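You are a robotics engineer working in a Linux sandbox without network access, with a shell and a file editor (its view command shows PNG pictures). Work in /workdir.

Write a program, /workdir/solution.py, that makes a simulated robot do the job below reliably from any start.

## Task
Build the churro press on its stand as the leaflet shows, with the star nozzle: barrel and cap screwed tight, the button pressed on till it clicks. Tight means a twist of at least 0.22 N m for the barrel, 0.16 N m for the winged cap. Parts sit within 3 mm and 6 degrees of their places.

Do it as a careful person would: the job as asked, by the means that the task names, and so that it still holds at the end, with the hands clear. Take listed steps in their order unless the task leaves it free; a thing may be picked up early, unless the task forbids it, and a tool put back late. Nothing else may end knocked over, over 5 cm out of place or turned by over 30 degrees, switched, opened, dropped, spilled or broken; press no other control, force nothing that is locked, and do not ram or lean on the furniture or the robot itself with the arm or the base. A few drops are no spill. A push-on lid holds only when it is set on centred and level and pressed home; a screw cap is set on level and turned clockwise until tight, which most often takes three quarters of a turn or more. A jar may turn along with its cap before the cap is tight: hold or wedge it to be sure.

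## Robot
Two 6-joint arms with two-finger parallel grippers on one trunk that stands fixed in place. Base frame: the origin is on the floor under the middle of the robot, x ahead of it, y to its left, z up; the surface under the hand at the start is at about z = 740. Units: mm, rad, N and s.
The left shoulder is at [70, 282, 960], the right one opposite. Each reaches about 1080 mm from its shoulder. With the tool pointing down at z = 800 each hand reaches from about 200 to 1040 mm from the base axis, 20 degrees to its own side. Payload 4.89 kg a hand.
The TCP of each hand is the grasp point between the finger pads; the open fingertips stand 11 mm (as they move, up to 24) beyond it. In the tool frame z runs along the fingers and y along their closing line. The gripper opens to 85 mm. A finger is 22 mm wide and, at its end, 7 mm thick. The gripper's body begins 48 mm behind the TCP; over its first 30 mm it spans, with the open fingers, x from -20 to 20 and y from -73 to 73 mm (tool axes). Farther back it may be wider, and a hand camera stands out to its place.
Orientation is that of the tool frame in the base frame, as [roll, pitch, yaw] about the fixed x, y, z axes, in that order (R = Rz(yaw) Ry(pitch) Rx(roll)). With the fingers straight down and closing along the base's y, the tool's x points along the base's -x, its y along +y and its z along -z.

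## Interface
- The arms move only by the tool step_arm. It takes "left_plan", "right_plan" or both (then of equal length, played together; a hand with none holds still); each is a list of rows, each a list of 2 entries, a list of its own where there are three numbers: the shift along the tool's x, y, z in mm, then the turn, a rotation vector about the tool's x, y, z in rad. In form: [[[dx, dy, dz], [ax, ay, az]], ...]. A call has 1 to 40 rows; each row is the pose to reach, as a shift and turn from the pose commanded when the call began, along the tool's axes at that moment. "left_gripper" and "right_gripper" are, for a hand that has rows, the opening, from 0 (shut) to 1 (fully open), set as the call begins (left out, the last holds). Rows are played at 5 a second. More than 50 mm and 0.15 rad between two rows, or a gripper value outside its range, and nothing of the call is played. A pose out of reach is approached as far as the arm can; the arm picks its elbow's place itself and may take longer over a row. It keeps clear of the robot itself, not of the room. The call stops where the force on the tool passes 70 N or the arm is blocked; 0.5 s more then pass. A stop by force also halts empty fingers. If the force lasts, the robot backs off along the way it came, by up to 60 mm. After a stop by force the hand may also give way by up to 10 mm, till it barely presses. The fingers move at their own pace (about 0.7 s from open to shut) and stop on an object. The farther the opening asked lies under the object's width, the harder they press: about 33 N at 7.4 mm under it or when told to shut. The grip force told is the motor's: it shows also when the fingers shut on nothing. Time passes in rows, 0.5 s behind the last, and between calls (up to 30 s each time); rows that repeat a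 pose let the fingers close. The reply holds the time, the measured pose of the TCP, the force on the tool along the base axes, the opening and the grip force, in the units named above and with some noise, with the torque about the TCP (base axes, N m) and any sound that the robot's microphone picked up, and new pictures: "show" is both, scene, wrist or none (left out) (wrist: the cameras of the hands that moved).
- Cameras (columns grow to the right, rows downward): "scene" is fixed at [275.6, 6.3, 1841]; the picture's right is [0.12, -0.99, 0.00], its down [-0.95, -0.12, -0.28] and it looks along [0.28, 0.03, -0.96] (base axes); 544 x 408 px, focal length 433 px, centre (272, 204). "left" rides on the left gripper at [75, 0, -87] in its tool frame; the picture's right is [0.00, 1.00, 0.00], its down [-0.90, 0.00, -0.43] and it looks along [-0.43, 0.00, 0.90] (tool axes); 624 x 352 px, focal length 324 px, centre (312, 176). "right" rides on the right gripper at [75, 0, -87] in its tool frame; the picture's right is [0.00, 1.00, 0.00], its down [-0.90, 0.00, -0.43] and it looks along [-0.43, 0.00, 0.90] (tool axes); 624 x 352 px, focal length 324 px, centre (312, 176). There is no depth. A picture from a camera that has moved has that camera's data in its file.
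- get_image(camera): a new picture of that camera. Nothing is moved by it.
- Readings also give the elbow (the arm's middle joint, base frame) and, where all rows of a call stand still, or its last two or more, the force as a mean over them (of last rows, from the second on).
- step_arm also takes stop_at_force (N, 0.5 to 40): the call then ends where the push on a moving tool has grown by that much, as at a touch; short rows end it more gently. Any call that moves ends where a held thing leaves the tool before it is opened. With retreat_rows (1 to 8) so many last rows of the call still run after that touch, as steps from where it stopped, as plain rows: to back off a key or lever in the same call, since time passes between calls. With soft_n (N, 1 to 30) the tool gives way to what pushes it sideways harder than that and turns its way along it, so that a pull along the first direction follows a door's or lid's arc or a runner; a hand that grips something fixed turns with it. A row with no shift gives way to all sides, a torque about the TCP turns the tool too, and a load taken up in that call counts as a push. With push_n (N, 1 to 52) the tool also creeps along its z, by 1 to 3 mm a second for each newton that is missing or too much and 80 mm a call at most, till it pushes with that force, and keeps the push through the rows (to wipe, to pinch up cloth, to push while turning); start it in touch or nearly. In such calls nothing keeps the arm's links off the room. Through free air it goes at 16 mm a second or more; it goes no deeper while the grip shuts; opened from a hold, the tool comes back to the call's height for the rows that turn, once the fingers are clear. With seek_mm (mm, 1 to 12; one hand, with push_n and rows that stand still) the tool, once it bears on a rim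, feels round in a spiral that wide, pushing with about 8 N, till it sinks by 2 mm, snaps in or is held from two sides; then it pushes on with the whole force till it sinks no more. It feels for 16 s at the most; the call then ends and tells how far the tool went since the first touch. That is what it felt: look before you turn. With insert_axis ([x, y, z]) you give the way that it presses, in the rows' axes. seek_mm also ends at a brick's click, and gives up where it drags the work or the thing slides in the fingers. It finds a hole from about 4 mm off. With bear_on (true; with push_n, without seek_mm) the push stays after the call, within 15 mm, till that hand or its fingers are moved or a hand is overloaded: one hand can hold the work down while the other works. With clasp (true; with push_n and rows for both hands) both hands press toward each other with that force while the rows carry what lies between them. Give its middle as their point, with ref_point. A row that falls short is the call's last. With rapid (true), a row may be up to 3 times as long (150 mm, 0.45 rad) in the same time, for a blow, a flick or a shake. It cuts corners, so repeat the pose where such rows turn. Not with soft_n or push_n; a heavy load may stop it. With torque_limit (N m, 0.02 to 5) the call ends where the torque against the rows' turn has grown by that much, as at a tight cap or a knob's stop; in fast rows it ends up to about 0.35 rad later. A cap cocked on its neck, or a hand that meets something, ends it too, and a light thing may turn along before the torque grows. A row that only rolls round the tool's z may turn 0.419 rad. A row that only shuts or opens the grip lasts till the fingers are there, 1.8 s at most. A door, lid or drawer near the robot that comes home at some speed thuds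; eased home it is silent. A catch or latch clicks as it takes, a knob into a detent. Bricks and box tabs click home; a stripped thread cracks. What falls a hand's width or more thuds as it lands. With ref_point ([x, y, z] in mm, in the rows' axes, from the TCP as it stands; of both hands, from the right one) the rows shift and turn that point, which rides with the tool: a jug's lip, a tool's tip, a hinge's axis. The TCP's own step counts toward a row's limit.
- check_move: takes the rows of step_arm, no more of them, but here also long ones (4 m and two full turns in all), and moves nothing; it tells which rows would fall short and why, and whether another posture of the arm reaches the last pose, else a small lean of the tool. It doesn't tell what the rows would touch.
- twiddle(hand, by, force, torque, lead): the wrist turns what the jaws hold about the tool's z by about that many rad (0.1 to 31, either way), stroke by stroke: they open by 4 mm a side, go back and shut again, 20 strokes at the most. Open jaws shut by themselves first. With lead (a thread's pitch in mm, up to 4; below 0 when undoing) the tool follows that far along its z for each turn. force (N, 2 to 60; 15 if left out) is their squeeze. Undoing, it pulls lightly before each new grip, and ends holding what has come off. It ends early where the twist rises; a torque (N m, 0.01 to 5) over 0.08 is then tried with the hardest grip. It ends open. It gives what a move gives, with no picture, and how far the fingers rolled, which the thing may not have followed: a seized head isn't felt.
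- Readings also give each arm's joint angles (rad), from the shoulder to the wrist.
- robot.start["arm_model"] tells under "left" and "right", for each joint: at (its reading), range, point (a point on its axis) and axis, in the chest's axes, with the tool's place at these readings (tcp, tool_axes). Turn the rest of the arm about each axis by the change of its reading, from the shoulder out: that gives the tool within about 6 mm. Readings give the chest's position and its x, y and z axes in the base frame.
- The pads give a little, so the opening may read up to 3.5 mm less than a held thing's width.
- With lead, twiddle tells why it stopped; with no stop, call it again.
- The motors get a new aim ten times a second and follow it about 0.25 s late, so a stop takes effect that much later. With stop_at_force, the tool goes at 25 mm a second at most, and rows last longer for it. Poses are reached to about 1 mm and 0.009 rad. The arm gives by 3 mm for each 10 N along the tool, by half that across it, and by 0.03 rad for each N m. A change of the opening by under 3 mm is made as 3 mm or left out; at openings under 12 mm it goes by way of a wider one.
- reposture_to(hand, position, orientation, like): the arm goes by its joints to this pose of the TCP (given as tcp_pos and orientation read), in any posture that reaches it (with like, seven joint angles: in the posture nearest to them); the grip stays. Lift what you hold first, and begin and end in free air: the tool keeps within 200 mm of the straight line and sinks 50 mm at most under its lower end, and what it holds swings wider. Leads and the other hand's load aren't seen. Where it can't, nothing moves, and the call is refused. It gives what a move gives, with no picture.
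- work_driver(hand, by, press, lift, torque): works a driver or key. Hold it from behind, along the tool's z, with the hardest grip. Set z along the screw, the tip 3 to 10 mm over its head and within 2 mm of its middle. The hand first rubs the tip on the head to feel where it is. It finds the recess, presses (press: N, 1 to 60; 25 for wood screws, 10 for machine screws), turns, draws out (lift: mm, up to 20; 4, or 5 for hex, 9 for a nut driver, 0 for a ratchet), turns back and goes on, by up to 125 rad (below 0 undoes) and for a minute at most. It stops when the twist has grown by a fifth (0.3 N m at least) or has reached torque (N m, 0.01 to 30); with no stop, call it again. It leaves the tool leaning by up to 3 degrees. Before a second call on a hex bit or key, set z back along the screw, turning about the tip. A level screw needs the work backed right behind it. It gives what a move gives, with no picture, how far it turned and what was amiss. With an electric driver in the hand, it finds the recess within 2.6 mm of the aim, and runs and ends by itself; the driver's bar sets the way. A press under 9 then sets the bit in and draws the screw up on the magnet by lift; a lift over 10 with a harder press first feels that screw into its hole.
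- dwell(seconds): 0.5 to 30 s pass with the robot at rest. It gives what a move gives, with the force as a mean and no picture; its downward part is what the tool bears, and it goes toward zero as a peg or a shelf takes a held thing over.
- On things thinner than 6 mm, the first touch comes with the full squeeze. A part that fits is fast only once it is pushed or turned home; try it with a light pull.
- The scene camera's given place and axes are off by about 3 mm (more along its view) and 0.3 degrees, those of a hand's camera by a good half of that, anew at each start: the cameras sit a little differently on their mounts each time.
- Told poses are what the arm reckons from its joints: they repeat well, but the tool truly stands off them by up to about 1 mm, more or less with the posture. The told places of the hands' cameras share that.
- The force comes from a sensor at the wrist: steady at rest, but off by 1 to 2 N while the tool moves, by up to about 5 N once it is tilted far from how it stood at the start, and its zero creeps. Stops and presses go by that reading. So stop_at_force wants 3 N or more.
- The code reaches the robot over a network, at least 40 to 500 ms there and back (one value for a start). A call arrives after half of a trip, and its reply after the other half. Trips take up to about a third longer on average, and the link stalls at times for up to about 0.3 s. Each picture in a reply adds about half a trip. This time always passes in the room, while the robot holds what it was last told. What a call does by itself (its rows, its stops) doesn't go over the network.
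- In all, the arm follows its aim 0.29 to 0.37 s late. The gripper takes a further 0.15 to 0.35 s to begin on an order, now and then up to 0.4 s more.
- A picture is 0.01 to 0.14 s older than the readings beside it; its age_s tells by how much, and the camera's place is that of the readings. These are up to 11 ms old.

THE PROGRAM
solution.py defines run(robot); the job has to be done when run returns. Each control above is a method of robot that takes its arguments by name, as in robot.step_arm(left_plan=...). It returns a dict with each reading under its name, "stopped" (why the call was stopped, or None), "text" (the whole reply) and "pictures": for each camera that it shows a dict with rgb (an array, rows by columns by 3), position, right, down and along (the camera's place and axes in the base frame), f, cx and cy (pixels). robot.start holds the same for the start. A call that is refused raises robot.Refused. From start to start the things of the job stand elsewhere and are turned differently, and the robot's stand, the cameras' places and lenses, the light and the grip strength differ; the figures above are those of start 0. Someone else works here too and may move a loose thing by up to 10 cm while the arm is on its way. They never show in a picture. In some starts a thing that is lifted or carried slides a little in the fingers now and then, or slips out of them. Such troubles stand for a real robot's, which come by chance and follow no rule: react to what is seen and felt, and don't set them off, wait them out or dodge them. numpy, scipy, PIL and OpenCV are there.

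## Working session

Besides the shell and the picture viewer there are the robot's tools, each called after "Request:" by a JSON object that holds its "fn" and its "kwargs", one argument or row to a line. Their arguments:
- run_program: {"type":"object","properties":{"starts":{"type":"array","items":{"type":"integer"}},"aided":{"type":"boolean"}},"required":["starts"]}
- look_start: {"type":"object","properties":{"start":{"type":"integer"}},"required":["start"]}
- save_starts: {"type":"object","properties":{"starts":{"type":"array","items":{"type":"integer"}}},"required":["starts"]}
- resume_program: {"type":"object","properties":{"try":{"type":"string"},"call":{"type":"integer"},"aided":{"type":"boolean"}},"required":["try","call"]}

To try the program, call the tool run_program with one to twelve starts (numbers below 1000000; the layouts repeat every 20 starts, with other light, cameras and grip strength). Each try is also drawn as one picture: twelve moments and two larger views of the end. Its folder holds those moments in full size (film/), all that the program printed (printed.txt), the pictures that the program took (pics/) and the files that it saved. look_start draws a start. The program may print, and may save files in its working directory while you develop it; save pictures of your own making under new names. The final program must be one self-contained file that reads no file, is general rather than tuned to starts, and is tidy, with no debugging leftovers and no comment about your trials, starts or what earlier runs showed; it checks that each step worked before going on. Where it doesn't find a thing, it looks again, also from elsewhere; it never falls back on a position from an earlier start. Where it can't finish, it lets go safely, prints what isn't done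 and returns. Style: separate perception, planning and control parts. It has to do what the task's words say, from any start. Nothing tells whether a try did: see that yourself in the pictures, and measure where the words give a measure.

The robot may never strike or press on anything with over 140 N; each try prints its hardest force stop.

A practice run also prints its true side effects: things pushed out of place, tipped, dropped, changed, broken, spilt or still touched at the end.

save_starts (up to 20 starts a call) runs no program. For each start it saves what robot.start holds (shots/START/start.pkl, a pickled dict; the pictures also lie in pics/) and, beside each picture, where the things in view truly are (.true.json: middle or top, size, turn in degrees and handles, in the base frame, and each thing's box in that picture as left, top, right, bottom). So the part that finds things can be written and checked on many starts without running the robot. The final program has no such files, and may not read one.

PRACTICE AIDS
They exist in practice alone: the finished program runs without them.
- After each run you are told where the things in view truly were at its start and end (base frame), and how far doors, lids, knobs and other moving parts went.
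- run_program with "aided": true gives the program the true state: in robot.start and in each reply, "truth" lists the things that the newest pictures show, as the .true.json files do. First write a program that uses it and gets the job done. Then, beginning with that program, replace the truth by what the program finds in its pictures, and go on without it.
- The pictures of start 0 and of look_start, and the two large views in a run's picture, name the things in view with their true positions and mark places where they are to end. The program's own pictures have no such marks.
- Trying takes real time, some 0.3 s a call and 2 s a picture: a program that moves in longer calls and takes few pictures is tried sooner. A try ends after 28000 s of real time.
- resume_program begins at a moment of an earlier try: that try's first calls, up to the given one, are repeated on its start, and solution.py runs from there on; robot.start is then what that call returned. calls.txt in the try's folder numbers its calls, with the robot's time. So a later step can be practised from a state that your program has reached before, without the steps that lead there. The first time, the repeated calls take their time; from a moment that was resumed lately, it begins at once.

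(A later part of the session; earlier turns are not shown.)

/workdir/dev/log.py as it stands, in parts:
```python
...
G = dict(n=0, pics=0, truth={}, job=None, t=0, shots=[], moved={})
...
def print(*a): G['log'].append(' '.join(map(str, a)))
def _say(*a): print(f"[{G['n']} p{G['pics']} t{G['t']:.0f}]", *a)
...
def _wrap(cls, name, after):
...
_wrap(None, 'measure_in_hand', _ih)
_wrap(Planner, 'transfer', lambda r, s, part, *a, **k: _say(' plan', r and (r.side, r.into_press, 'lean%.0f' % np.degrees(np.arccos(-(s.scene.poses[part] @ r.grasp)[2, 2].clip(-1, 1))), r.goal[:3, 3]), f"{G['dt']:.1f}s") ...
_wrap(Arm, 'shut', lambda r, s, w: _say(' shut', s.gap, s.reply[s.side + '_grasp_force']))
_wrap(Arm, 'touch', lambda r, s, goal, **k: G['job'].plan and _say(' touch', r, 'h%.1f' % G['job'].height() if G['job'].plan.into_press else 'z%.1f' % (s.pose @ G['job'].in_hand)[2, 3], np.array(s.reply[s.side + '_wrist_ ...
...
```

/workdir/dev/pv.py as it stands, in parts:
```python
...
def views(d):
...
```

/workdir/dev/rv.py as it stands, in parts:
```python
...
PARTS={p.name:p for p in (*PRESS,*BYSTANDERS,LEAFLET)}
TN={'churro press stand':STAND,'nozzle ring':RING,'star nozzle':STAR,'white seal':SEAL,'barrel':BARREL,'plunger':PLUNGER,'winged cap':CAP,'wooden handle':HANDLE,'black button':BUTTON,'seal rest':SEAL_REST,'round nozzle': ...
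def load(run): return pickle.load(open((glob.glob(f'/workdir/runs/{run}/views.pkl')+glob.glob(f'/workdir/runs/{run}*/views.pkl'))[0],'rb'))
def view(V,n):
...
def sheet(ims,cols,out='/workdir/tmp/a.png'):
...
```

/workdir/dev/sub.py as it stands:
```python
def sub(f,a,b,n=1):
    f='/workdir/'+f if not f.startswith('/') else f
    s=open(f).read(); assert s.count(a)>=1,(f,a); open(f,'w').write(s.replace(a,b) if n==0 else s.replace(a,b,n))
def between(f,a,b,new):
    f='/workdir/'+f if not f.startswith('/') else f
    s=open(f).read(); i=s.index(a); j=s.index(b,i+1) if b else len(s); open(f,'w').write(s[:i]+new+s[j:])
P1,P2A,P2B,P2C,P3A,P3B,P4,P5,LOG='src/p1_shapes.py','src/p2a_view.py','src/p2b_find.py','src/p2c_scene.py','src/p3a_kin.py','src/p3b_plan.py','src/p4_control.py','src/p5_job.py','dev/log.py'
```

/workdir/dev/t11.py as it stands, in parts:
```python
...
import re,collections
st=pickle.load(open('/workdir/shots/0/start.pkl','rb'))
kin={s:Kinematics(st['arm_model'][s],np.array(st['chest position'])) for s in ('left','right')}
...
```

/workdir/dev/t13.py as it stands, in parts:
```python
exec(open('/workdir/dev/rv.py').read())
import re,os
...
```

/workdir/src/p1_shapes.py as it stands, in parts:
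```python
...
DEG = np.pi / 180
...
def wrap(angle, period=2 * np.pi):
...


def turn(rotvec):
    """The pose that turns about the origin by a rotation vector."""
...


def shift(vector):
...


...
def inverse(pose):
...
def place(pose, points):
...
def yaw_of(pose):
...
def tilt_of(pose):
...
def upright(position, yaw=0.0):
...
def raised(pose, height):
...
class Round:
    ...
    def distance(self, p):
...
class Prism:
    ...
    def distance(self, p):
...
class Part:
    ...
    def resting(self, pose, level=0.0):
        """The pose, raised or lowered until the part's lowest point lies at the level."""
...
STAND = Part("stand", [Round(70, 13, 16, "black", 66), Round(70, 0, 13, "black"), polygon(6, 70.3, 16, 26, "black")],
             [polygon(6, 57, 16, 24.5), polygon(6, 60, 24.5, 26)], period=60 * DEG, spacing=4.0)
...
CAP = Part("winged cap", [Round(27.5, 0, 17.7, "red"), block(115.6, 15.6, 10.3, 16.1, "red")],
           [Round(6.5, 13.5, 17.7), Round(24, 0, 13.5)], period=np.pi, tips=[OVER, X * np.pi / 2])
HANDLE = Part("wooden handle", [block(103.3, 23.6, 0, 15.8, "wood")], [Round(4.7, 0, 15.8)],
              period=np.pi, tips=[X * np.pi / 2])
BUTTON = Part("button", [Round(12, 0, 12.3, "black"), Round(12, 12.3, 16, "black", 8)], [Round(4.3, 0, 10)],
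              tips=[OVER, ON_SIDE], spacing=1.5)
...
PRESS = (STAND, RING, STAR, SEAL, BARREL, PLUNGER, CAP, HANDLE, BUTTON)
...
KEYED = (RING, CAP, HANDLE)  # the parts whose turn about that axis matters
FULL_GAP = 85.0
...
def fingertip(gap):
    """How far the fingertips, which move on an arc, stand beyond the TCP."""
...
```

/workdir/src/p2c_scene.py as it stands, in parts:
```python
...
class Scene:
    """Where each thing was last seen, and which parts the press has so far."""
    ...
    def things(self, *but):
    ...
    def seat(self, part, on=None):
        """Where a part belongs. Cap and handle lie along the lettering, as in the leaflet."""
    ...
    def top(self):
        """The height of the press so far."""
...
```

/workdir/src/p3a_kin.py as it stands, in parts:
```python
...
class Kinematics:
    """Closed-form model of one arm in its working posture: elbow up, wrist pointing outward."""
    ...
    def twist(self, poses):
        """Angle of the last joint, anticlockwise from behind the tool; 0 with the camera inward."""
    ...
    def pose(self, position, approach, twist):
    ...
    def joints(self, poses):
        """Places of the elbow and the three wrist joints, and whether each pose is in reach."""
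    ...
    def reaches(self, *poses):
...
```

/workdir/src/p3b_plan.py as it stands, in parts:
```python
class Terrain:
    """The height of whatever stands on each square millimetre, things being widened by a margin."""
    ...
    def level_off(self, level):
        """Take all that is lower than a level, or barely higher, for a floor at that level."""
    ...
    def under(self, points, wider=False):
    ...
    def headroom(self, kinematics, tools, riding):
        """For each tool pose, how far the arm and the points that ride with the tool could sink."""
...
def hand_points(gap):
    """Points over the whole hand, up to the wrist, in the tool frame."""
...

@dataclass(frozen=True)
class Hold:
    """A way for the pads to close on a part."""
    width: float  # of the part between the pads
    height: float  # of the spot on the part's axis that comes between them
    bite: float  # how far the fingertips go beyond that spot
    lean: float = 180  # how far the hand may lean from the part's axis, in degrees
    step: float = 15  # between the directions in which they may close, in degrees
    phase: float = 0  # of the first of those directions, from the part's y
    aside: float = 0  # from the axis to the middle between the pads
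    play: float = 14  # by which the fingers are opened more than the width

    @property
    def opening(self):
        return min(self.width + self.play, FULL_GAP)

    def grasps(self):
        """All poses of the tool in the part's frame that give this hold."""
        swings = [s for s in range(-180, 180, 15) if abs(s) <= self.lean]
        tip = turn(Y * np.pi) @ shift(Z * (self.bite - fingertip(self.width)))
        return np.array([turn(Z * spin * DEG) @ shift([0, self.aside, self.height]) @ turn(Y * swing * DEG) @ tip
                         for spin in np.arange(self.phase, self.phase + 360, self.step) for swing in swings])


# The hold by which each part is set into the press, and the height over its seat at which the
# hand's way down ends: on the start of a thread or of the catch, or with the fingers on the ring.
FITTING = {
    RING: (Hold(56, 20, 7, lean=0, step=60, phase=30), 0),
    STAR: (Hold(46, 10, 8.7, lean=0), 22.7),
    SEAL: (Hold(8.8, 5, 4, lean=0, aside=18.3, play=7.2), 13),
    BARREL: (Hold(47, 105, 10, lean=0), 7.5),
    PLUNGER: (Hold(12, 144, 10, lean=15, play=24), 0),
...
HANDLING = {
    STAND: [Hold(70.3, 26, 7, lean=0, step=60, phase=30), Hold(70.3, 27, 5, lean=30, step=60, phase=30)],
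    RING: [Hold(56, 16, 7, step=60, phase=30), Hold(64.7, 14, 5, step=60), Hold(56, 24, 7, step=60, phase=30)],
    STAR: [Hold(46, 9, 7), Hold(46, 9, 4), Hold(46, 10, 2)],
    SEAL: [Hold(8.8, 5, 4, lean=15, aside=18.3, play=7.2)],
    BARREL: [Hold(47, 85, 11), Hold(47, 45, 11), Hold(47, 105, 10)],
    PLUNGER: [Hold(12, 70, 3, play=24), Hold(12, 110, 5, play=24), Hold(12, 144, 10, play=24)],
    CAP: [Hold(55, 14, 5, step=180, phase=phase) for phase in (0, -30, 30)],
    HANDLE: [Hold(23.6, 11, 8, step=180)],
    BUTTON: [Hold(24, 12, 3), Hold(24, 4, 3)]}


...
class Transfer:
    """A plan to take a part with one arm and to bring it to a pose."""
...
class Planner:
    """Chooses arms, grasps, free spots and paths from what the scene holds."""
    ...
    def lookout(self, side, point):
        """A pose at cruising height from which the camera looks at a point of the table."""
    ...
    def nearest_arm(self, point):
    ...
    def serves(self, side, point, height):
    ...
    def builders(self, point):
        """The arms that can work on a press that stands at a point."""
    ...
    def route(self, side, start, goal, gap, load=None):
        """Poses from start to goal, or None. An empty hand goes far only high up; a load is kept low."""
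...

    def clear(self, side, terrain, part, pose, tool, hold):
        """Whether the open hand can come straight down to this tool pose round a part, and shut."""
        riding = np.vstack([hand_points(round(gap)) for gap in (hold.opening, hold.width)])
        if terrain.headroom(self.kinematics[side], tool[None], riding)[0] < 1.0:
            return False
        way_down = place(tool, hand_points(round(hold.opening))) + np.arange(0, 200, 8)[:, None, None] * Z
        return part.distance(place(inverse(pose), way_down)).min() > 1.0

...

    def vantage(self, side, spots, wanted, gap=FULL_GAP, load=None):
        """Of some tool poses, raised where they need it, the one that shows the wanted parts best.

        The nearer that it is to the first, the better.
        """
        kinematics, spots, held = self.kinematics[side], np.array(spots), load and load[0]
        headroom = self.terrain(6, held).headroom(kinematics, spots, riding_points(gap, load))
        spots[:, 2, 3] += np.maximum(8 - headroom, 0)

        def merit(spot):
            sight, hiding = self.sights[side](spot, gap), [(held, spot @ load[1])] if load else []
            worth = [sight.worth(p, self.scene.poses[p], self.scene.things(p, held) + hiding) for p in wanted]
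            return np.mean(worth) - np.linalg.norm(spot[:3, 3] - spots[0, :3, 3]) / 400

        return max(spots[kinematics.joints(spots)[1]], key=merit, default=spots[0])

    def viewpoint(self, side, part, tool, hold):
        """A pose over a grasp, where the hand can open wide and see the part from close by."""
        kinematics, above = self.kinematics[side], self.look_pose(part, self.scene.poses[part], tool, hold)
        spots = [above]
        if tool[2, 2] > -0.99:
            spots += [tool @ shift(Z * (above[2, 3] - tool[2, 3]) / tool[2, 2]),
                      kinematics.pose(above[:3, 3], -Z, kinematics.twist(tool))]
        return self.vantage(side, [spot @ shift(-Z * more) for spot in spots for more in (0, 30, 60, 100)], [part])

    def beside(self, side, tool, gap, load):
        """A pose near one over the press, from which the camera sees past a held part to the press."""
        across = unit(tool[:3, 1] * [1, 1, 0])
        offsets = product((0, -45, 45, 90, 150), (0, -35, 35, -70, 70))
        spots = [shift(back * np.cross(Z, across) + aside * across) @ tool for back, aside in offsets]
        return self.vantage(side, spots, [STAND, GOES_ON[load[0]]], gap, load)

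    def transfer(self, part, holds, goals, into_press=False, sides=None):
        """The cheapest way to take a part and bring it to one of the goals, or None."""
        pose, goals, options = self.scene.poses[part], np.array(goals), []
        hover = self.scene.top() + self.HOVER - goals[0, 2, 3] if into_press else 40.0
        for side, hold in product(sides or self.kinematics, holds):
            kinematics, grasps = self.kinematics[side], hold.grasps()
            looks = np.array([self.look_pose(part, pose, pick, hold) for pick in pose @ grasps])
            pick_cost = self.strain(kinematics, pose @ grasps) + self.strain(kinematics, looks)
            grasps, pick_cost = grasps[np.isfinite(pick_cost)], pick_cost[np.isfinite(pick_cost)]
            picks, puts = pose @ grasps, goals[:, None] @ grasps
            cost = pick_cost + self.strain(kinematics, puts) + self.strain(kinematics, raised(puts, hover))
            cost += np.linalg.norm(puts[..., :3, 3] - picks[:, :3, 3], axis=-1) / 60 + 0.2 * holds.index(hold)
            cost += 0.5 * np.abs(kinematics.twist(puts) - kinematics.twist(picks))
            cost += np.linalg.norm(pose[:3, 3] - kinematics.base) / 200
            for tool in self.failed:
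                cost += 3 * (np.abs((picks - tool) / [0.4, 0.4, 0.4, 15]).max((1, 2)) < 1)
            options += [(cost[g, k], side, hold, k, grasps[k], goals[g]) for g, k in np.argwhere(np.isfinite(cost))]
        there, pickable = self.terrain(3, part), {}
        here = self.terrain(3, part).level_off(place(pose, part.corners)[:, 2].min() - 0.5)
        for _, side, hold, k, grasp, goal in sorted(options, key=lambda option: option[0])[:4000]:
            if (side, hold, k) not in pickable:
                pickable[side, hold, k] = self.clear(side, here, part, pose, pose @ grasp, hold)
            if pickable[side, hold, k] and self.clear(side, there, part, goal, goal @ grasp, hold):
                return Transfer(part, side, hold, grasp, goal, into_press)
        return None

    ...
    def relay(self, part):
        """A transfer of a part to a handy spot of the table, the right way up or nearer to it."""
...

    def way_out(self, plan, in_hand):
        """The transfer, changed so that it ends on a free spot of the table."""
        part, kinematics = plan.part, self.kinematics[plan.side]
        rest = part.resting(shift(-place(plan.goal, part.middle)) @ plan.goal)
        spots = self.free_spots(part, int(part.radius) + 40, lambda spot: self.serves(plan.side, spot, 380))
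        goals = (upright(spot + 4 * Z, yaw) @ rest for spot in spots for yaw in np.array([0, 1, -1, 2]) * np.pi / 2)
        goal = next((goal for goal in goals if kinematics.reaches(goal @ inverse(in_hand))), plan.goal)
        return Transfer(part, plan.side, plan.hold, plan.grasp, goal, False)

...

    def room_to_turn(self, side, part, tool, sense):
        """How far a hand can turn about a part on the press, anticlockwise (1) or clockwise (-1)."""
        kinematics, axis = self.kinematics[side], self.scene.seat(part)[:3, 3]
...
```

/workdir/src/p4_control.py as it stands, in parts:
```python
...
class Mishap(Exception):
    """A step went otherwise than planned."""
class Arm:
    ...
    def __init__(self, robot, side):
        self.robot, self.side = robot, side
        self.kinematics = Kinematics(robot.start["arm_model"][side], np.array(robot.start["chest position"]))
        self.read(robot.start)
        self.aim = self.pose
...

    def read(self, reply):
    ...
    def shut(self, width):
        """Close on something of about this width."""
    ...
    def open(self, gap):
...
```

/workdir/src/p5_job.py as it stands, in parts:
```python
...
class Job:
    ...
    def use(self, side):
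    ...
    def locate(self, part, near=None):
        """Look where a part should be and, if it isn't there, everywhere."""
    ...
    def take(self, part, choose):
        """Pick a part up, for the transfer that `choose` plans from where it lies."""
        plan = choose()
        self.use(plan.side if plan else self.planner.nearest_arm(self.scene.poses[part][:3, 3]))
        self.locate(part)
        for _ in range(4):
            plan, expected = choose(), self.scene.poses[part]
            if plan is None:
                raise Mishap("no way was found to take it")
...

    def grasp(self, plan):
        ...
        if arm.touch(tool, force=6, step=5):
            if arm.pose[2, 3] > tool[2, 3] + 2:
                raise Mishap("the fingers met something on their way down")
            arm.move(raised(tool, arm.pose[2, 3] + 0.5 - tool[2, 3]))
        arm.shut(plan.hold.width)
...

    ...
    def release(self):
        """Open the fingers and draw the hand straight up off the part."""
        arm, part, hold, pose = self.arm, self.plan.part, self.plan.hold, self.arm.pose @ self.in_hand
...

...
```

View /workdir/runs/032_start7/film.png

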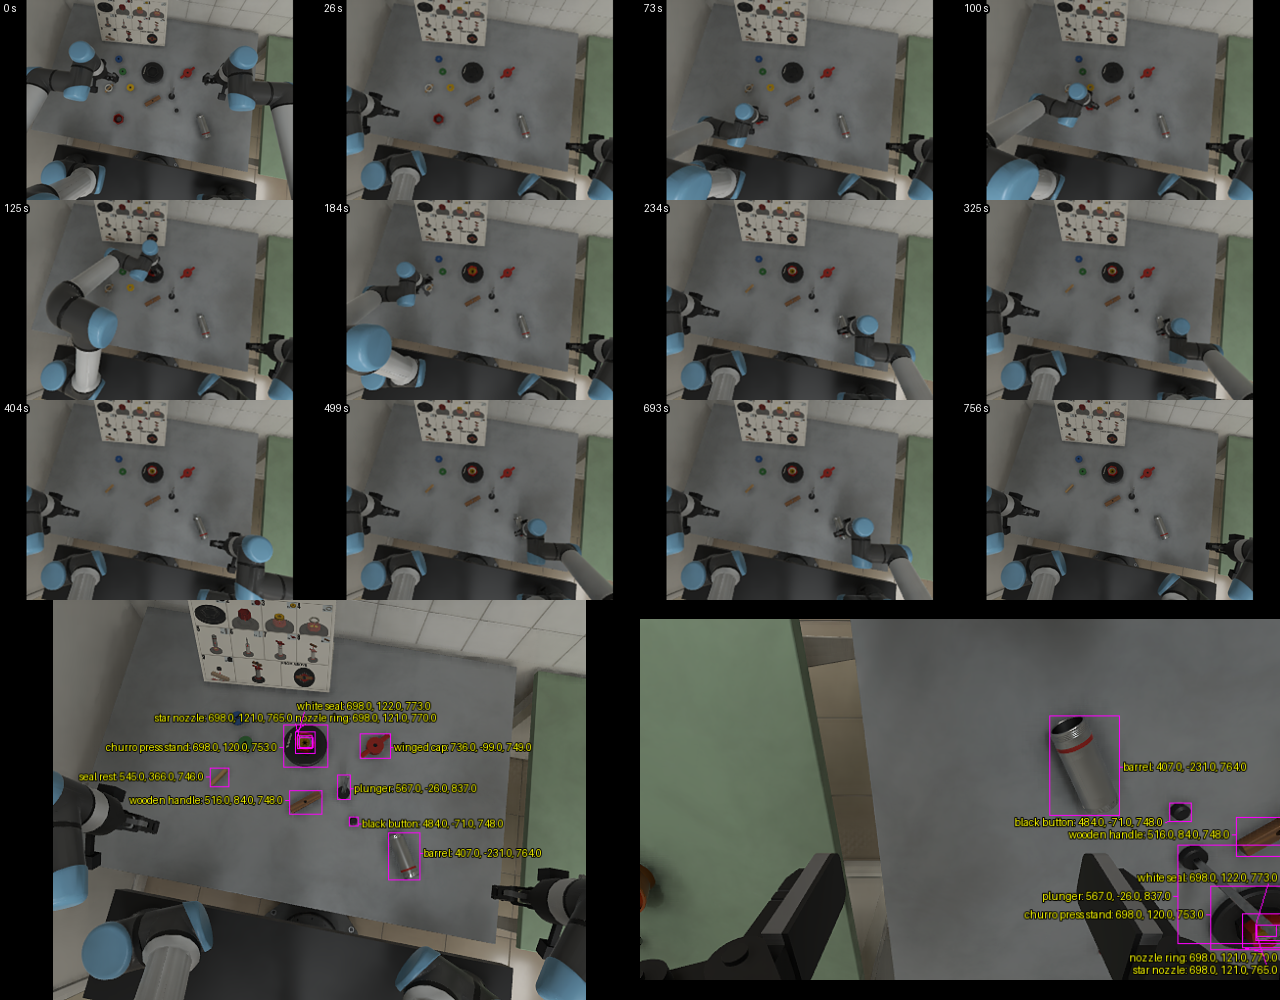

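```bash
cd /workdir && cp -r src tmp/src_before_relay && cat > tmp/e.py <<'EOF'
exec(open('/workdir/dev/sub.py').read())
between(P3B,'@dataclass(frozen=True)\nclass Hold','# The hold by which each part is set','''@dataclass(frozen=True)
class Hold:
    """A way for the pads to close on a part."""
    width: float  # of the part between the pads
    height: float  # of the spot on the part's axis that comes between them
    bite: float  # how far the fingertips go beyond that spot
    lean: float = 180  # how far the hand may be swung about the closing line, in degrees
    step: float = 15  # between the directions in which they may close, in degrees
    phase: float = 0  # of the first of those directions, from the part's y
    aside: float = 0  # from the axis to the middle between the pads
    play: float = 14  # by which the fingers are opened more than the width
    by_faces: bool = False  # whether they close along the part's axis instead of across it

    @property
    def opening(self):
        return min(self.width + self.play, FULL_GAP)

    @lru_cache(maxsize=None)
    def grasps(self, part):
        """The tool poses, in the part's frame, that give this hold and that the open hand can advance to."""
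        spot, tip = shift([0, self.aside, self.height]), turn(Y * np.pi) @ shift(Z * (self.bite - fingertip(self.width)))
        spot = spot @ turn(-X * np.pi / 2 * self.by_faces)
        swings = [swing for swing in range(-180, 180, 15) if abs(swing) <= self.lean]
        grasps = [turn(Z * spin * DEG) @ spot @ turn(Y * swing * DEG) @ tip
                  for spin in np.arange(self.phase, self.phase + 360, self.step) for swing in swings]
        swept = np.vstack([hand_points(round(self.opening)) - Z * back for back in (0, 4)])
        return np.array([grasp for grasp in grasps if part.distance(place(grasp, swept)).min() > 1.0])


''')
sub(P3B,'''    CAP: [Hold(55, 14, 5, step=180, phase=phase) for phase in (0, -30, 30)],
    HANDLE: [Hold(23.6, 11, 8, step=180)],
    BUTTON: [Hold(24, 12, 3), Hold(24, 4, 3)]}
''','''    CAP: [*(Hold(55, height, 5, step=180, phase=phase) for height in (14, 5) for phase in (0, -30, 30)),
          Hold(17.7, 8.85, 14, lean=30, step=180, aside=27.5, by_faces=True)],
    HANDLE: [Hold(23.6, 11, 8, step=180), Hold(15.8, 7.9, 9, lean=0, step=180, aside=11.8, by_faces=True)],
    BUTTON: [Hold(24, 12, 3), Hold(24, 4, 3)]}
# The turns from upright at which a flat part can be let go on the table to tip over upright.
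TIPPING = {CAP: [X * 55 * DEG, Y * 60 * DEG], HANDLE: [X * 42 * DEG]}
''')
between(P3B,'    def clear(self','    def vantage','''    def backed_off(self, part, pose, tool, hold):
        """The tool pose, drawn back along its axis until the open fingertips are clear above or behind the part."""
        corners = place(pose, part.corners) - place(tool, Z * fingertip(hold.opening))
        above, behind = (corners[:, 2].max() + self.HOVER) / max(-tool[2, 2], 0.1), self.HOVER - (corners @ tool[:3, 2]).min()
        return tool @ shift(-Z * max(min(above, behind), self.HOVER))

    def clear(self, side, terrain, part, pose, grasp, hold):
        """Whether the open hand can advance to a grasp on a part in this pose, and shut."""
        tool, kinematics = pose @ grasp, self.kinematics[side]
        way = np.linspace(tool, self.backed_off(part, pose, tool, hold), 6)
        return (kinematics.reaches(*way) and terrain.headroom(kinematics, way[:1], hand_points(round(hold.width)))[0] > 1
                and terrain.headroom(kinematics, way, hand_points(round(hold.opening))).min() > 1)

''')
between(P3B,'    def viewpoint','    def beside','''    def viewpoint(self, side, part, tool, hold):
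        """A pose over a grasp, where the hand can open wide and see the part from close by."""
        kinematics, spots = self.kinematics[side], [self.backed_off(part, self.scene.poses[part], tool, hold)]
        if tool[2, 2] > -0.99:
            above = raised(tool, spots[0][2, 3] - tool[2, 3])
            spots += [above, kinematics.pose(above[:3, 3], -Z, kinematics.twist(tool))]
        return self.vantage(side, [spot @ shift(-Z * more) for spot in spots for more in (0, 30, 60, 100)], [part])

''')
between(P3B,'    def transfer(self','    def way_out','''    def transfers(self, part, pose, holds, goals, into_press=False):
        """For each goal that can be had, the cheapest way to take a part from a pose to it; the cheapest first."""
        goals, options = np.array(goals), []
        hover = self.scene.top() + self.HOVER - goals[0, 2, 3] if into_press else 40.0
        here = self.terrain(3, part).level_off(place(pose, part.corners)[:, 2].min() - 0.5)
        for side, hold in product(self.builders(goals[0, :3, 3]) if into_press else self.kinematics, holds):
            kinematics, grasps = self.kinematics[side], hold.grasps(part)
            grasps = grasps[np.isfinite(self.strain(kinematics, pose @ grasps))]
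            grasps = grasps[[self.clear(side, here, part, pose, grasp, hold) for grasp in grasps]]
            picks, puts = pose @ grasps, goals[:, None] @ grasps
            cost = sum(self.strain(kinematics, tools) for tools in (picks, raised(picks, 40), puts, raised(puts, hover)))
            cost += np.linalg.norm(puts[..., :3, 3] - picks[:, :3, 3], axis=-1) / 60 + 0.2 * holds.index(hold)
            cost += 0.5 * np.abs(kinematics.twist(puts) - kinematics.twist(picks))
            cost += np.linalg.norm(pose[:3, 3] - kinematics.base) / 200
            for tool in self.failed:
                cost += 3 * (np.abs((picks - tool) / [0.4, 0.4, 0.4, 15]).max((1, 2)) < 1)
            options += [(cost[g, k], g, side, hold, grasps[k]) for g, k in np.argwhere(np.isfinite(cost))]
        there, had = self.terrain(3, part), set()
        for _, g, side, hold, grasp in sorted(options, key=lambda option: option[0])[:4000]:
            if g not in had and self.clear(side, there, part, goals[g], grasp, hold):
                had.add(g)
                yield Transfer(part, side, hold, grasp, goals[g], into_press)

    @staticmethod
    def strain(kinematics, tools):
        """How awkward each tool pose is for an arm; infinite where it won't do."""
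        reached = kinematics.joints(tools.reshape(-1, 4, 4))[1].reshape(tools.shape[:-2])
        lean = np.arccos(np.clip(-tools[..., 2, 2], -1, 1))
        cost = 3 * lean ** 2 + 8 * np.maximum(lean - 0.9, 0) + 2 * np.abs(tools[..., 2, 1]) + 0.02 * kinematics.twist(tools) ** 4
        return np.where(reached & (lean < 77 * DEG), cost, np.inf)

    def fitting(self, part, pose):
        """A transfer of a part from a pose straight into the press, or None."""
        (hold, entry), seat = FITTING[part], self.scene.seat(part)
        step = part.period if part in KEYED else 15 * DEG
        goals = [raised(seat, entry + 6) @ turn(Z * yaw) for yaw in np.arange(0, 2 * np.pi - 0.01, step)]
        return next(self.transfers(part, pose, [hold], goals, True), None) if tilt_of(pose) < 50 * DEG else None

    def free_spots(self, part, pose, radius, step=20):
        """Spots of the table with so much room round them, those nearest to a part in a pose first."""
        terrain, here = self.terrain(radius, part), place(pose, part.middle)
        offsets = np.array(list(product(step * np.arange(-(700 // step), 700 // step + 1), repeat=2)))
        spots = np.column_stack([here[:2] + offsets, np.full(len(offsets), self.scene.table)])
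        spots = spots[(terrain.under(spots) < self.scene.table + 1) & (spots[:, 0] > 380) & (np.abs(spots[:, 1]) < 380)]
        spots = spots[np.argsort(np.linalg.norm(spots - here, axis=1))]
        return [spot for spot in spots if self.builders(spot)]

    def relays(self, part, pose, stance):
        """Transfers of a part to free spots of the table, where it is to stand as the stance is turned."""
        stance = part.resting(shift(-place(stance, part.middle)) @ stance)
        radius = int(np.linalg.norm(place(stance, part.corners)[:, :2], axis=1).max()) + 40
        spins = np.arange(0, np.pi, part.period or 30 * DEG) if abs(stance[2, 2]) < 0.5 else [0]
        spots = self.free_spots(part, pose, radius, 50)
        for first in range(0, min(len(spots), 64), 8):
            goals = [upright(spot + 4 * Z, yaw) @ stance @ turn(Z * spin) for spot in spots[first:first + 8]
                     for yaw in np.arange(24) * 15 * DEG for spin in spins]
            plans = self.transfers(part, pose, HANDLING[part], goals)
            # One for each spot and quarter turn, so that they differ enough.
            yield from {(*plan.goal[:2, 3] // 50, yaw_of(plan.goal) // 1.6): plan for plan in islice(plans, 1)}.values()

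    def next_move(self, part, pose, stages=3):
        """The first of at most so many transfers that bring a part from a pose into the press, or None."""
        return self.fitting(part, pose)

''')
EOF
python3 tmp/e.py; grep -n "look_pose\|planner.fitting\|planner.relay\|\.transfer(\|free_spots" src/*.py dev/log.py
```

```text
src/p3b_plan.py:284:    def free_spots(self, part, pose, radius, step=20):
src/p3b_plan.py:298:        spots = self.free_spots(part, pose, radius, 50)
src/p3b_plan.py:314:        spots = self.free_spots(part, int(part.radius) + 40, lambda spot: self.serves(plan.side, spot, 380))
src/p3b_plan.py:322:        spots = self.free_spots(STAND, 85, lambda spot: any(self.serves(side, spot, 325) for side in self.kinematics))
src/p3b_plan.py:324:        return self.transfer(STAND, HANDLING[STAND], goals) if goals else None
src/p5_job.py:136:        self.go(self.planner.look_pose(part, pose, tool, plan.hold), plan.hold.opening)
src/p5_job.py:157:        arm.move(self.planner.look_pose(part, pose, arm.aim, hold), step=15)
src/p5_job.py:334:            self.work(part, lambda: self.is_home(part), lambda: planner.fitting(part) or planner.relay(part))
```

```bash
cd /workdir && cat > tmp/e.py <<'EOF'
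exec(open('/workdir/dev/sub.py').read())
between(P3B,'    def free_spots','    def room_to_turn','''    def free_spots(self, part, pose, radius, sides, height, step=20):
        """Spots of the table that have room and that one of the arms serves up to a height, the nearest first."""
        terrain, here = self.terrain(radius, part), place(pose, part.middle)
        offsets = step * (np.argwhere(np.ones((2 * (700 // step) + 1,) * 2)) - 700 // step)
        spots = np.column_stack([here[:2] + offsets, np.full(len(offsets), self.scene.table)])
        spots = spots[(terrain.under(spots) < self.scene.table + 1) & (spots[:, 0] > 380) & (np.abs(spots[:, 1]) < 380)]
        spots = spots[np.argsort(np.linalg.norm(spots - here, axis=1))]
        return (spot for spot in spots if any(self.serves(side, spot, height) for side in sides))

    def relays(self, part, pose, stance):
        """Transfers of a part to free spots of the table, where it is to be tilted as the stance is."""
        spin = np.arctan2(stance[2, 1], stance[2, 0]) - np.arctan2(pose[2, 1], pose[2, 0])
        stance = stance @ turn(Z * (spin - (wrap(spin, part.period) if part.period else 0)))
        stance = part.resting(shift(-place(stance, part.middle)) @ stance, 4)
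        radius = int(np.linalg.norm(place(stance, part.corners)[:, :2], axis=1).max()) + 40
        spots = islice(self.free_spots(part, pose, radius, self.builders(self.scene.poses[STAND][:3, 3]), 380, 50), 40)
        goals, tried = [upright(spot, yaw) @ stance for spot in spots for yaw in np.arange(24) * 15 * DEG], []
        for plan in self.transfers(part, pose, HANDLING[part], goals) if goals else ():
            if not any(np.abs((plan.goal - goal)[:3, 2:] / [0.6, 40]).max() < 1 for goal in tried):
                tried.append(plan.goal)
                yield plan

    def next_move(self, part, pose, most_tilt=np.inf, tries=24):
        """The first of the transfers that bring a part from a pose into the press, or None.

        A part that can't go straight in is put down on the way: nearer, or more nearly upright.
        """
        plan = self.fitting(part, pose)
        if plan:
            return plan
        for stance in sorted([*part.rests, *map(turn, TIPPING.get(part, ()))], key=tilt_of):
            for plan in islice(self.relays(part, pose, stance), tries) if tilt_of(stance) < most_tilt else ():
                after = plan.goal if tilt_of(stance) > 80 * DEG else upright(plan.goal[:3, 3], yaw_of(plan.goal))
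                if self.next_move(part, part.resting(after, self.scene.table), tilt_of(after) - 0.1, 3):
                    return plan
        return None

    def way_out(self, plan, in_hand):
        """The transfer, changed so that it ends on a free spot of the table."""
        part, kinematics = plan.part, self.kinematics[plan.side]
        rest = part.resting(shift(-place(plan.goal, part.middle)) @ plan.goal)
        spots = self.free_spots(part, self.scene.poses[part], int(part.radius) + 40, [plan.side], 380)
        goals = (upright(spot + 4 * Z, yaw) @ rest for spot in spots for yaw in np.array([0, 1, -1, 2]) * np.pi / 2)
        goal = next((goal for goal in goals if kinematics.reaches(goal @ inverse(in_hand))), plan.goal)
        return Transfer(part, plan.side, plan.hold, plan.grasp, goal, False)

    def stand_move(self, stand, pose):
        """A transfer of the stand, unturned, to the nearest spot where the press can be built, or None."""
        goals = [upright(spot + 2 * Z, yaw_of(pose)) for spot in islice(self.free_spots(stand, pose, 85, self.kinematics, 325), 40)]
        return next(self.transfers(stand, pose, HANDLING[stand], goals), None) if goals else None

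''')
sub(P3B,'''    play: float = 14  # by which the fingers are opened more than the width
''','''    play: float = 14  # by which the fingers are opened more than the width
    roll: float = 17  # how far the closing line may be off level, in degrees
''')
sub(P3B,'''    CAP: [*(Hold(55, height, 5, step=180, phase=phase) for height in (14, 5) for phase in (0, -30, 30)),
          Hold(17.7, 8.85, 14, lean=30, step=180, aside=27.5, by_faces=True)],
    HANDLE: [Hold(23.6, 11, 8, step=180), Hold(15.8, 7.9, 9, lean=0, step=180, aside=11.8, by_faces=True)],''',
'''    CAP: [*(Hold(55, height, 5, step=180, phase=phase, roll=35) for height in (14, 5) for phase in (0, -30, 30)),
          Hold(17.7, 8.85, 14, lean=30, step=180, aside=27.5, roll=50, by_faces=True)],
    HANDLE: [Hold(23.6, 11, 8, step=180, roll=35),
             Hold(15.8, 7.9, 9, lean=0, step=180, aside=11.8, roll=55, by_faces=True)],''')
sub(P3B,'np.isfinite(self.strain(kinematics, pose @ grasps))','np.isfinite(self.strain(kinematics, hold, pose @ grasps))')
sub(P3B,'self.strain(kinematics, tools) for tools','self.strain(kinematics, hold, tools) for tools')
between(P3B,'    def strain(','    def fitting','''    def strain(kinematics, hold, tools):
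        """How awkward each tool pose is for an arm; infinite where it won't do."""
        reached = kinematics.joints(tools.reshape(-1, 4, 4))[1].reshape(tools.shape[:-2])
        lean, roll = np.arccos(np.clip(-tools[..., 2, 2], -1, 1)), np.abs(tools[..., 2, 1])
        cost = 3 * lean ** 2 + 8 * np.maximum(lean - 0.9, 0) + 2 * roll + 0.02 * kinematics.twist(tools) ** 4
        return np.where(reached & (lean < 77 * DEG) & (roll < np.sin(hold.roll * DEG)), cost, np.inf)

''')
sub(P5,'look_pose','backed_off',0)
sub(P5,'''        plan = choose()
        self.use(plan.side if plan else self.planner.nearest_arm(self.scene.poses[part][:3, 3]))
        self.locate(part)
        for _ in range(4):
            plan, expected = choose(), self.scene.poses[part]
''','''        plan = choose(part, self.scene.poses[part])
        self.use(plan.side if plan else self.planner.nearest_arm(self.scene.poses[part][:3, 3]))
        self.locate(part)
        for _ in range(4):
            expected = self.scene.poses[part]
            plan = choose(part, expected)
''')
sub(P5,'lambda: planner.fitting(part) or planner.relay(part))','planner.next_move)')
sub(P5,'''            if arm.pose[2, 3] > tool[2, 3] + 2:
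                raise Mishap("the fingers met something on their way down")
''','''            if np.linalg.norm(arm.pose[:3, 3] - tool[:3, 3]) > 2.5:
                raise Mishap("the fingers met something on their way in")
''')
sub(P5,'"""Open the fingers and draw the hand straight up off the part."""','"""Open the fingers and draw the hand back off the part."""')
between(LOG,"_wrap(Planner, 'transfer'","_wrap(Arm, 'shut'",'''def _pl(r, s, part, pose, *a):
    if not a: _say(' plan', r and (r.side, r.into_press, 'lean%.0f/%.0f' % tuple(np.degrees(np.arccos(-(q @ r.grasp)[2, 2].clip(-1, 1))) for q in (pose, r.goal)), 'tilt%.0f>%.0f' % (np.degrees(tilt_of(pose)), np.degrees(tilt_of(r.goal))), r.goal[:3, 3]), f"{_time.process_time() - G['t0']:.1f}s")
_nm = Planner.next_move
def _nm2(s, part, pose, *a):
    if not a: G['t0'] = _time.process_time()
    r = _nm(s, part, pose, *a); _pl(r, s, part, pose, *a); return r
Planner.next_move = _nm2
''')
EOF
python3 tmp/e.py
cat > dev/mc.py <<'EOF'
# mc.py MODE N [parts]: offline Monte-Carlo of planning. MODE: plain | moved | fallen
exec(open('/workdir/dev/rv.py').read())
import os,collections
st=pickle.load(open('/workdir/shots/0/start.pkl','rb'))
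kin={s:Kinematics(st['arm_model'][s],np.array(st['chest position'])) for s in ('left','right')}
if not os.path.exists('/workdir/tmp/layouts.pkl'):
    LY={}
    for d in sorted(glob.glob('/workdir/runs/0[23]*')):
        k=int(d.split('start')[-1])%20
        try: V=pickle.load(open(d+'/views.pkl','rb'))
        except Exception: continue
        es=[e for e in (V or {}).values() if len(e['things'])>=13 and len(e['built'])==1]
        if es: LY[k]=es[0]['things']
    pickle.dump(LY,open('/workdir/tmp/layouts.pkl','wb'))
LY=pickle.load(open('/workdir/tmp/layouts.pkl','rb'))
def fresh(k):
    s=Scene(); s.poses={PARTS[n]:q.copy() for n,q in LY[k].items()}; pl=Planner(s,kin,None)
    if not pl.builders(s.poses[STAND][:3,3]):
        p=pl.stand_move(STAND,s.poses[STAND]); s.poses[STAND]=STAND.resting(p.goal,740)
    return s,pl
def upto(s,part):
    for p in PRESS[1:PRESS.index(part)]: s.poses[p]=s.seat(p); s.built.append(p)
def chain(s,pl,part):
    out=[];t=time.process_time()
    for _ in range(6):
        pose=s.poses[part]; p=pl.next_move(part,pose)
        if p is None: out.append('NONE'); break
        leans=[np.degrees(np.arccos(np.clip(-(q@p.grasp)[2,2],-1,1))) for q in (pose,p.goal)]
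        tool=pose@p.grasp; load=(part,inverse(p.grasp))
        r=pl.route(p.side,raised(tool,14),raised(p.goal,s.top()+22-p.goal[2,3] if p.into_press else 10)@p.grasp,p.hold.width,load)
        r2=pl.route(p.side,pl.lookout(p.side,place(pose,part.middle)),pl.backed_off(part,pose,tool,p.hold),p.hold.opening)
        out.append(p.side[0]+('F' if p.into_press else '%.0f(%.0f/%.0f)'%(np.degrees(tilt_of(p.goal)),*leans))+('' if r else 'NOROUTE')+('' if r2 else 'NOWAYIN'))
        if p.into_press: break
        s.poses[part]=part.resting(p.goal if tilt_of(p.goal)>1.4 else upright(p.goal[:3,3],yaw_of(p.goal)),740)
    else: out.append('LOOP')
    return out,time.process_time()-t
def scatter(s,part,rng,rest,centre,far):
    for _ in range(200):
        a=rng.uniform(0,7); r=far*rng.uniform(0.2,1)
        pose=turn(Z*rng.uniform(0,7))@rest@turn(Z*(0 if part.period else rng.uniform(0,7))); pose=shift(centre+r*np.array([np.cos(a),np.sin(a),0])-place(pose,part.middle))@pose
        pose=part.resting(pose,740); pts=place(pose,np.vstack([part.corners,part.skin]))
        if pts[:,0].min()>330 and min(o.distance(place(inverse(q),pts)).min() for o,q in s.things(part))>GAP and min(part.distance(place(inverse(pose),place(q,o.corners))).min() for o,q in s.things(part))>GAP: return pose
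    return s.poses[part]
GAP=float(os.environ.get('GAP',3))
if __name__=='__main__' and len(sys.argv)>1:
    mode,N=sys.argv[1],int(sys.argv[2]); names=sys.argv[3:]
    parts=[p for p in PRESS[1:] if not names or p.name.split()[-1] in names]
    for part in parts:
      for ri,rest in enumerate(part.rests if mode=='fallen' else [None]):
        C=collections.Counter();T=[];bad=[]
        for n in range(N):
            k=n%20; rng=np.random.default_rng(n); s,pl=fresh(k); upto(s,part); mid=place(s.poses[part],part.middle)
            if mode=='moved': q=s.poses[part].copy(); q[:3,3]=0; s.poses[part]=scatter(s,part,rng,q,mid,100)
            if mode=='fallen': u=rng.uniform(); s.poses[part]=scatter(s,part,rng,rest,mid*u+(1-u)*s.poses[STAND][:3,3],100)
            c,t=chain(s,pl,part); T.append(t); key=' '.join(c)
            if 'NO' in key or 'LOOP' in key: bad.append(f'{n}:{key}')
            else: C[' '.join(x[1:] for x in c)]+=1
        print(part.name,'' if rest is None else round(np.degrees(tilt_of(rest))),f't{np.mean(T):.1f}/{max(T):.0f}',C.most_common(4),'BAD',len(bad),bad[:5],flush=True)
EOF
time python3 dev/mc.py plain 20
```

```text
Traceback (most recent call last):
  File "/workdir/dev/mc.py", line 52, in <module>
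    k=n%20; rng=np.random.default_rng(n); s,pl=fresh(k); upto(s,part); mid=place(s.poses[part],part.middle)
                                               ~~~~~^^^
  File "/workdir/dev/mc.py", line 17, in fresh
    s=Scene(); s.poses={PARTS[n]:q.copy() for n,q in LY[k].items()}; pl=Planner(s,kin,None)
                                                     ~~^^^
KeyError: 10

real	0m6.257s
user	0m5.452s
sys	0m1.175s
```

```bash
cd /workdir && sed -i "s/len(e\['things'\])>=13/all(p.name in e['things'] for p in PRESS)/" dev/mc.py && rm tmp/layouts.pkl && python3 - <<'EOF'
import sys; sys.argv=['x']
exec(open('/workdir/dev/mc.py').read())
print({k:len(v) for k,v in sorted(LY.items())})
for k in LY:
    if len(LY[k])<13: print(k,set(PARTS)-set(LY[k]))
EOF
```

```text
{0: 12, 1: 13, 2: 13, 3: 13, 4: 13, 5: 13, 6: 13, 7: 13, 8: 13, 9: 13, 10: 12, 11: 13, 12: 13, 13: 13, 14: 13, 15: 13, 16: 13, 17: 13, 18: 13, 19: 13}
0 {'seal rest'}
10 {'seal rest'}
```

```bash
cd /workdir && export OMP_NUM_THREADS=1 && (time python3 dev/mc.py plain 20 > tmp/mc1.txt 2>&1 &  python3 dev/mc.py fallen 10 > tmp/mc2.txt 2>&1; wait); cut -c1-260 tmp/mc1.txt tmp/mc2.txt
```

```text
nozzle ring  t0.3/0 [('F', 20)] BAD 0 []
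star nozzle  t0.7/6 [('F', 19), ('0(0/0) F', 1)] BAD 0 []
Traceback (most recent call last):
  File "/workdir/dev/mc.py", line 55, in <module>
    c,t=chain(s,pl,part); T.append(t); key=' '.join(c)
        ~~~~~^^^^^^^^^^^
  File "/workdir/dev/mc.py", line 26, in chain
    pose=s.poses[part]; p=pl.next_move(part,pose)
                          ~~~~~~~~~~~~^^^^^^^^^^^
  File "/workdir/src/p3b_plan.py", line 313, in next_move
    plan = self.fitting(part, pose)
  File "/workdir/src/p3b_plan.py", line 284, in fitting
    return next(self.transfers(part, pose, [hold], goals, True), None) if tilt_of(pose) < 50 * DEG else None
           ~~~~^^^^^^^^^^^^^^^^^^^^^^^^^^^^^^^^^^^^^^^^^^^^^^^^^^^^^^^
  File "/workdir/src/p3b_plan.py", line 255, in transfers
    grasps = grasps[np.isfinite(self.strain(kinematics, hold, pose @ grasps))]
                                                              ~~~~~^~~~~~~~
ValueError: matmul: Input operand 1 has a mismatch in its core dimension 0, with gufunc signature (n?,k),(k,m?)->(n?,m?) (size 0 is different from 4)
nozzle ring 0 t0.2/0 [('F', 10)] BAD 0 []
nozzle ring 180 t4.1/8 [('90(45/45) 0(45/45) F', 6), ('90(45/45) 0(15/75) F', 1), ('90(30/60) 0(45/45) F', 1), ('180(0/0) 90(45/45) 0(45/45) F', 1)] BAD 0 []
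nozzle ring 90 t1.0/1 [('0(45/45) F', 8), ('0(30/60) F', 2)] BAD 0 []
star nozzle 0 t1.2/4 [('F', 8), ('0(0/0) F', 2)] BAD 0 []
star nozzle 90 t2.0/3 [('0(45/45) F', 8), ('0(47/45) F', 2)] BAD 0 []
Traceback (most recent call last):
  File "/workdir/dev/mc.py", line 55, in <module>
    c,t=chain(s,pl,part); T.append(t); key=' '.join(c)
        ~~~~~^^^^^^^^^^^
  File "/workdir/dev/mc.py", line 26, in chain
    pose=s.poses[part]; p=pl.next_move(part,pose)
                          ~~~~~~~~~~~~^^^^^^^^^^^
  File "/workdir/src/p3b_plan.py", line 313, in next_move
    plan = self.fitting(part, pose)
  File "/workdir/src/p3b_plan.py", line 284, in fitting
    return next(self.transfers(part, pose, [hold], goals, True), None) if tilt_of(pose) < 50 * DEG else None
           ~~~~^^^^^^^^^^^^^^^^^^^^^^^^^^^^^^^^^^^^^^^^^^^^^^^^^^^^^^^
  File "/workdir/src/p3b_plan.py", line 255, in transfers
    grasps = grasps[np.isfinite(self.strain(kinematics, hold, pose @ grasps))]
                                                              ~~~~~^~~~~~~~
ValueError: matmul: Input operand 1 has a mismatch in its core dimension 0, with gufunc signature (n?,k),(k,m?)->(n?,m?) (size 0 is different from 4)
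real	0m26.082s
user	0m25.035s
sys	0m0.644s
```

```bash
cd /workdir && cat > tmp/e.py <<'EOF'
exec(open('/workdir/dev/sub.py').read())
sub(P3B,'''        swept = np.vstack([hand_points(round(self.opening)) - Z * back for back in (0, 4)])
        return np.array([grasp for grasp in grasps if part.distance(place(grasp, swept)).min() > 1.0])
''','''        swept = np.vstack([hand_points(round(self.opening - 2)) + Z * ahead for ahead in (0.9, -7, -15)])
        return np.array([grasp for grasp in grasps if part.distance(place(grasp, swept)).min() > 0])
''')
EOF
python3 tmp/e.py; export OMP_NUM_THREADS=1 && (time python3 dev/mc.py plain 20 > tmp/mc1.txt 2>&1 &  python3 dev/mc.py fallen 10 seal barrel plunger cap handle button > tmp/mc2.txt 2>&1; wait); cut -c1-260 tmp/mc1.txt tmp/mc2.txt
```

```text
nozzle ring  t0.3/0 [('F', 20)] BAD 0 []
star nozzle  t0.6/6 [('F', 19), ('0(0/0) F', 1)] BAD 0 []
seal  t0.4/1 [('F', 19), ('0(0/0) F', 1)] BAD 0 []
barrel  t2.1/4 [('0(45/45) F', 17), ('0(47/45) F', 2), ('0(15/75) F', 1)] BAD 0 []
plunger  t0.7/5 [('F', 19), ('0(15/15) F', 1)] BAD 0 []
winged cap  t0.4/2 [('F', 16), ('0(15/15) F', 2), ('0(0/0) F', 2)] BAD 0 []
wooden handle  t0.2/1 [('F', 19), ('0(0/0) F', 1)] BAD 0 []
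button  t0.8/8 [('F', 18), ('90(45/45) 0(45/45) F', 1), ('0(0/0) F', 1)] BAD 0 []
seal 0 t0.4/1 [('F', 9), ('0(0/0) F', 1)] BAD 0 []
barrel 0 t0.3/0 [('F', 10)] BAD 0 []
barrel 90 t2.0/4 [('0(45/45) F', 6), ('0(30/60) F', 2), ('0(46/45) F', 2)] BAD 0 []
barrel 180 t10.4/19 [('90(45/45) 0(45/45) F', 6), ('90(30/60) 0(45/45) F', 2), ('180(0/0) 90(30/60) 0(16/75) F', 1), ('90(15/75) 0(15/75) F', 1)] BAD 0 []
plunger 0 t0.5/1 [('F', 10)] BAD 0 []
plunger 95 t1.9/3 [('0(50/45) F', 5), ('0(35/60) F', 1), ('0(36/60) F', 1), ('0(21/75) F', 1)] BAD 1 ['7:r0(35/60)NOWAYIN lF']
winged cap 0 t0.4/1 [('F', 8), ('0(0/0) F', 1), ('0(15/15) F', 1)] BAD 0 []
winged cap 180 t2.3/6 [('60(60/60) F', 5), ('60(60/66) F', 3), ('60(45/75) F', 1), ('180(0/0) 60(45/75) F', 1)] BAD 0 []
winged cap 90 t0.9/1 [('55(0/35) F', 10)] BAD 0 []
wooden handle 0 t0.2/0 [('F', 8)] BAD 2 ['3:NONE', '6:NONE']
wooden handle 90 t0.6/1 [('42(0/48) F', 7)] BAD 3 ['3:NONE', '6:NONE', '8:NONE']
button 0 t0.7/3 [('F', 8), ('0(15/15) F', 2)] BAD 0 []
button 180 t11.7/37 [('90(45/45) 0(45/45) F', 2), ('90(45/45) 0(30/60) F', 2), ('180(0/0) 90(45/46) 0(31/60) F', 1), ('90(45/45) 0(16/75) F', 1)] BAD 1 ['7:r180(0/0) r90(60/33) r0(45/45)NOWAYIN rF']
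button 90 t2.8/10 [('0(45/45) F', 3), ('0(30/60) F', 2), ('0(31/60) F', 2), ('90(6/6) 0(31/60) F', 1)] BAD 0 []
real	2m10.494s
user	2m6.095s
sys	0m1.521s
```

```bash
cd /workdir && cat > dev/mcv.py <<'EOF'
# mcv.py MODE part rest n n n : top views of Monte-Carlo cases
import sys; A=sys.argv[1:]; sys.argv=['x']
exec(open('/workdir/dev/mc.py').read())
def case(mode,part,rest,n):
    k=n%20; rng=np.random.default_rng(n); s,pl=fresh(k); upto(s,part); mid=place(s.poses[part],part.middle)
    if mode=='moved': q=s.poses[part].copy(); q[:3,3]=0; s.poses[part]=scatter(s,part,rng,q,mid,100)
    if mode=='fallen': u=rng.uniform(); s.poses[part]=scatter(s,part,rng,rest,mid*u+(1-u)*s.poses[STAND][:3,3],100)
    return s,pl
def top(s,part,label):
    h=Terrain(s.things(part),740,1).heights-740; m=Terrain([(part,s.poses[part])],740,1).heights>741
    im=cv2.applyColorMap(np.clip(np.sqrt(h)*16,0,255).astype(np.uint8),cv2.COLORMAP_BONE); im[m]=(0,0,255)
    im=np.ascontiguousarray(im[400:1400,100:1150].transpose(1,0,2)[::-1,::-1]); im=cv2.resize(im,None,fx=.4,fy=.4,interpolation=cv2.INTER_AREA)
    cv2.putText(im,label,(5,410),0,.5,(0,255,255),1); return im
if A:
    ims=[]
    for a in A:
        mode,name,ri,n=a.split(':'); part=[p for p in PRESS if p.name.split()[-1]==name][0]
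        s,pl=case(mode,part,part.rests[int(ri)],int(n)); print(a,s.poses[STAND][:2,3],place(s.poses[part],part.middle)[:2],pl.builders(s.poses[STAND][:3,3]))
        ims.append(top(s,part,a))
    sheet(ims,3)
EOF
python3 dev/mcv.py plain:button:0:13 fallen:handle:0:3 fallen:handle:0:6 fallen:handle:1:8 fallen:plunger:1:7 fallen:button:1:7
```

```text
plain:button:0:13 [789.78 123.55] [ 909.28 -150.2 ] ['left']
fallen:handle:0:3 [699.33  70.52] [752.02  -6.67] ['left', 'right']
fallen:handle:0:6 [725.61 101.93] [864.91  50.73] ['left', 'right']
fallen:handle:1:8 [612.82   4.75] [536.23  39.24] ['left', 'right']
fallen:plunger:1:7 [699.06 120.48] [668.69 -18.21] ['left', 'right']
fallen:button:1:7 [699.06 120.48] [647.09   0.34] ['left', 'right']
```

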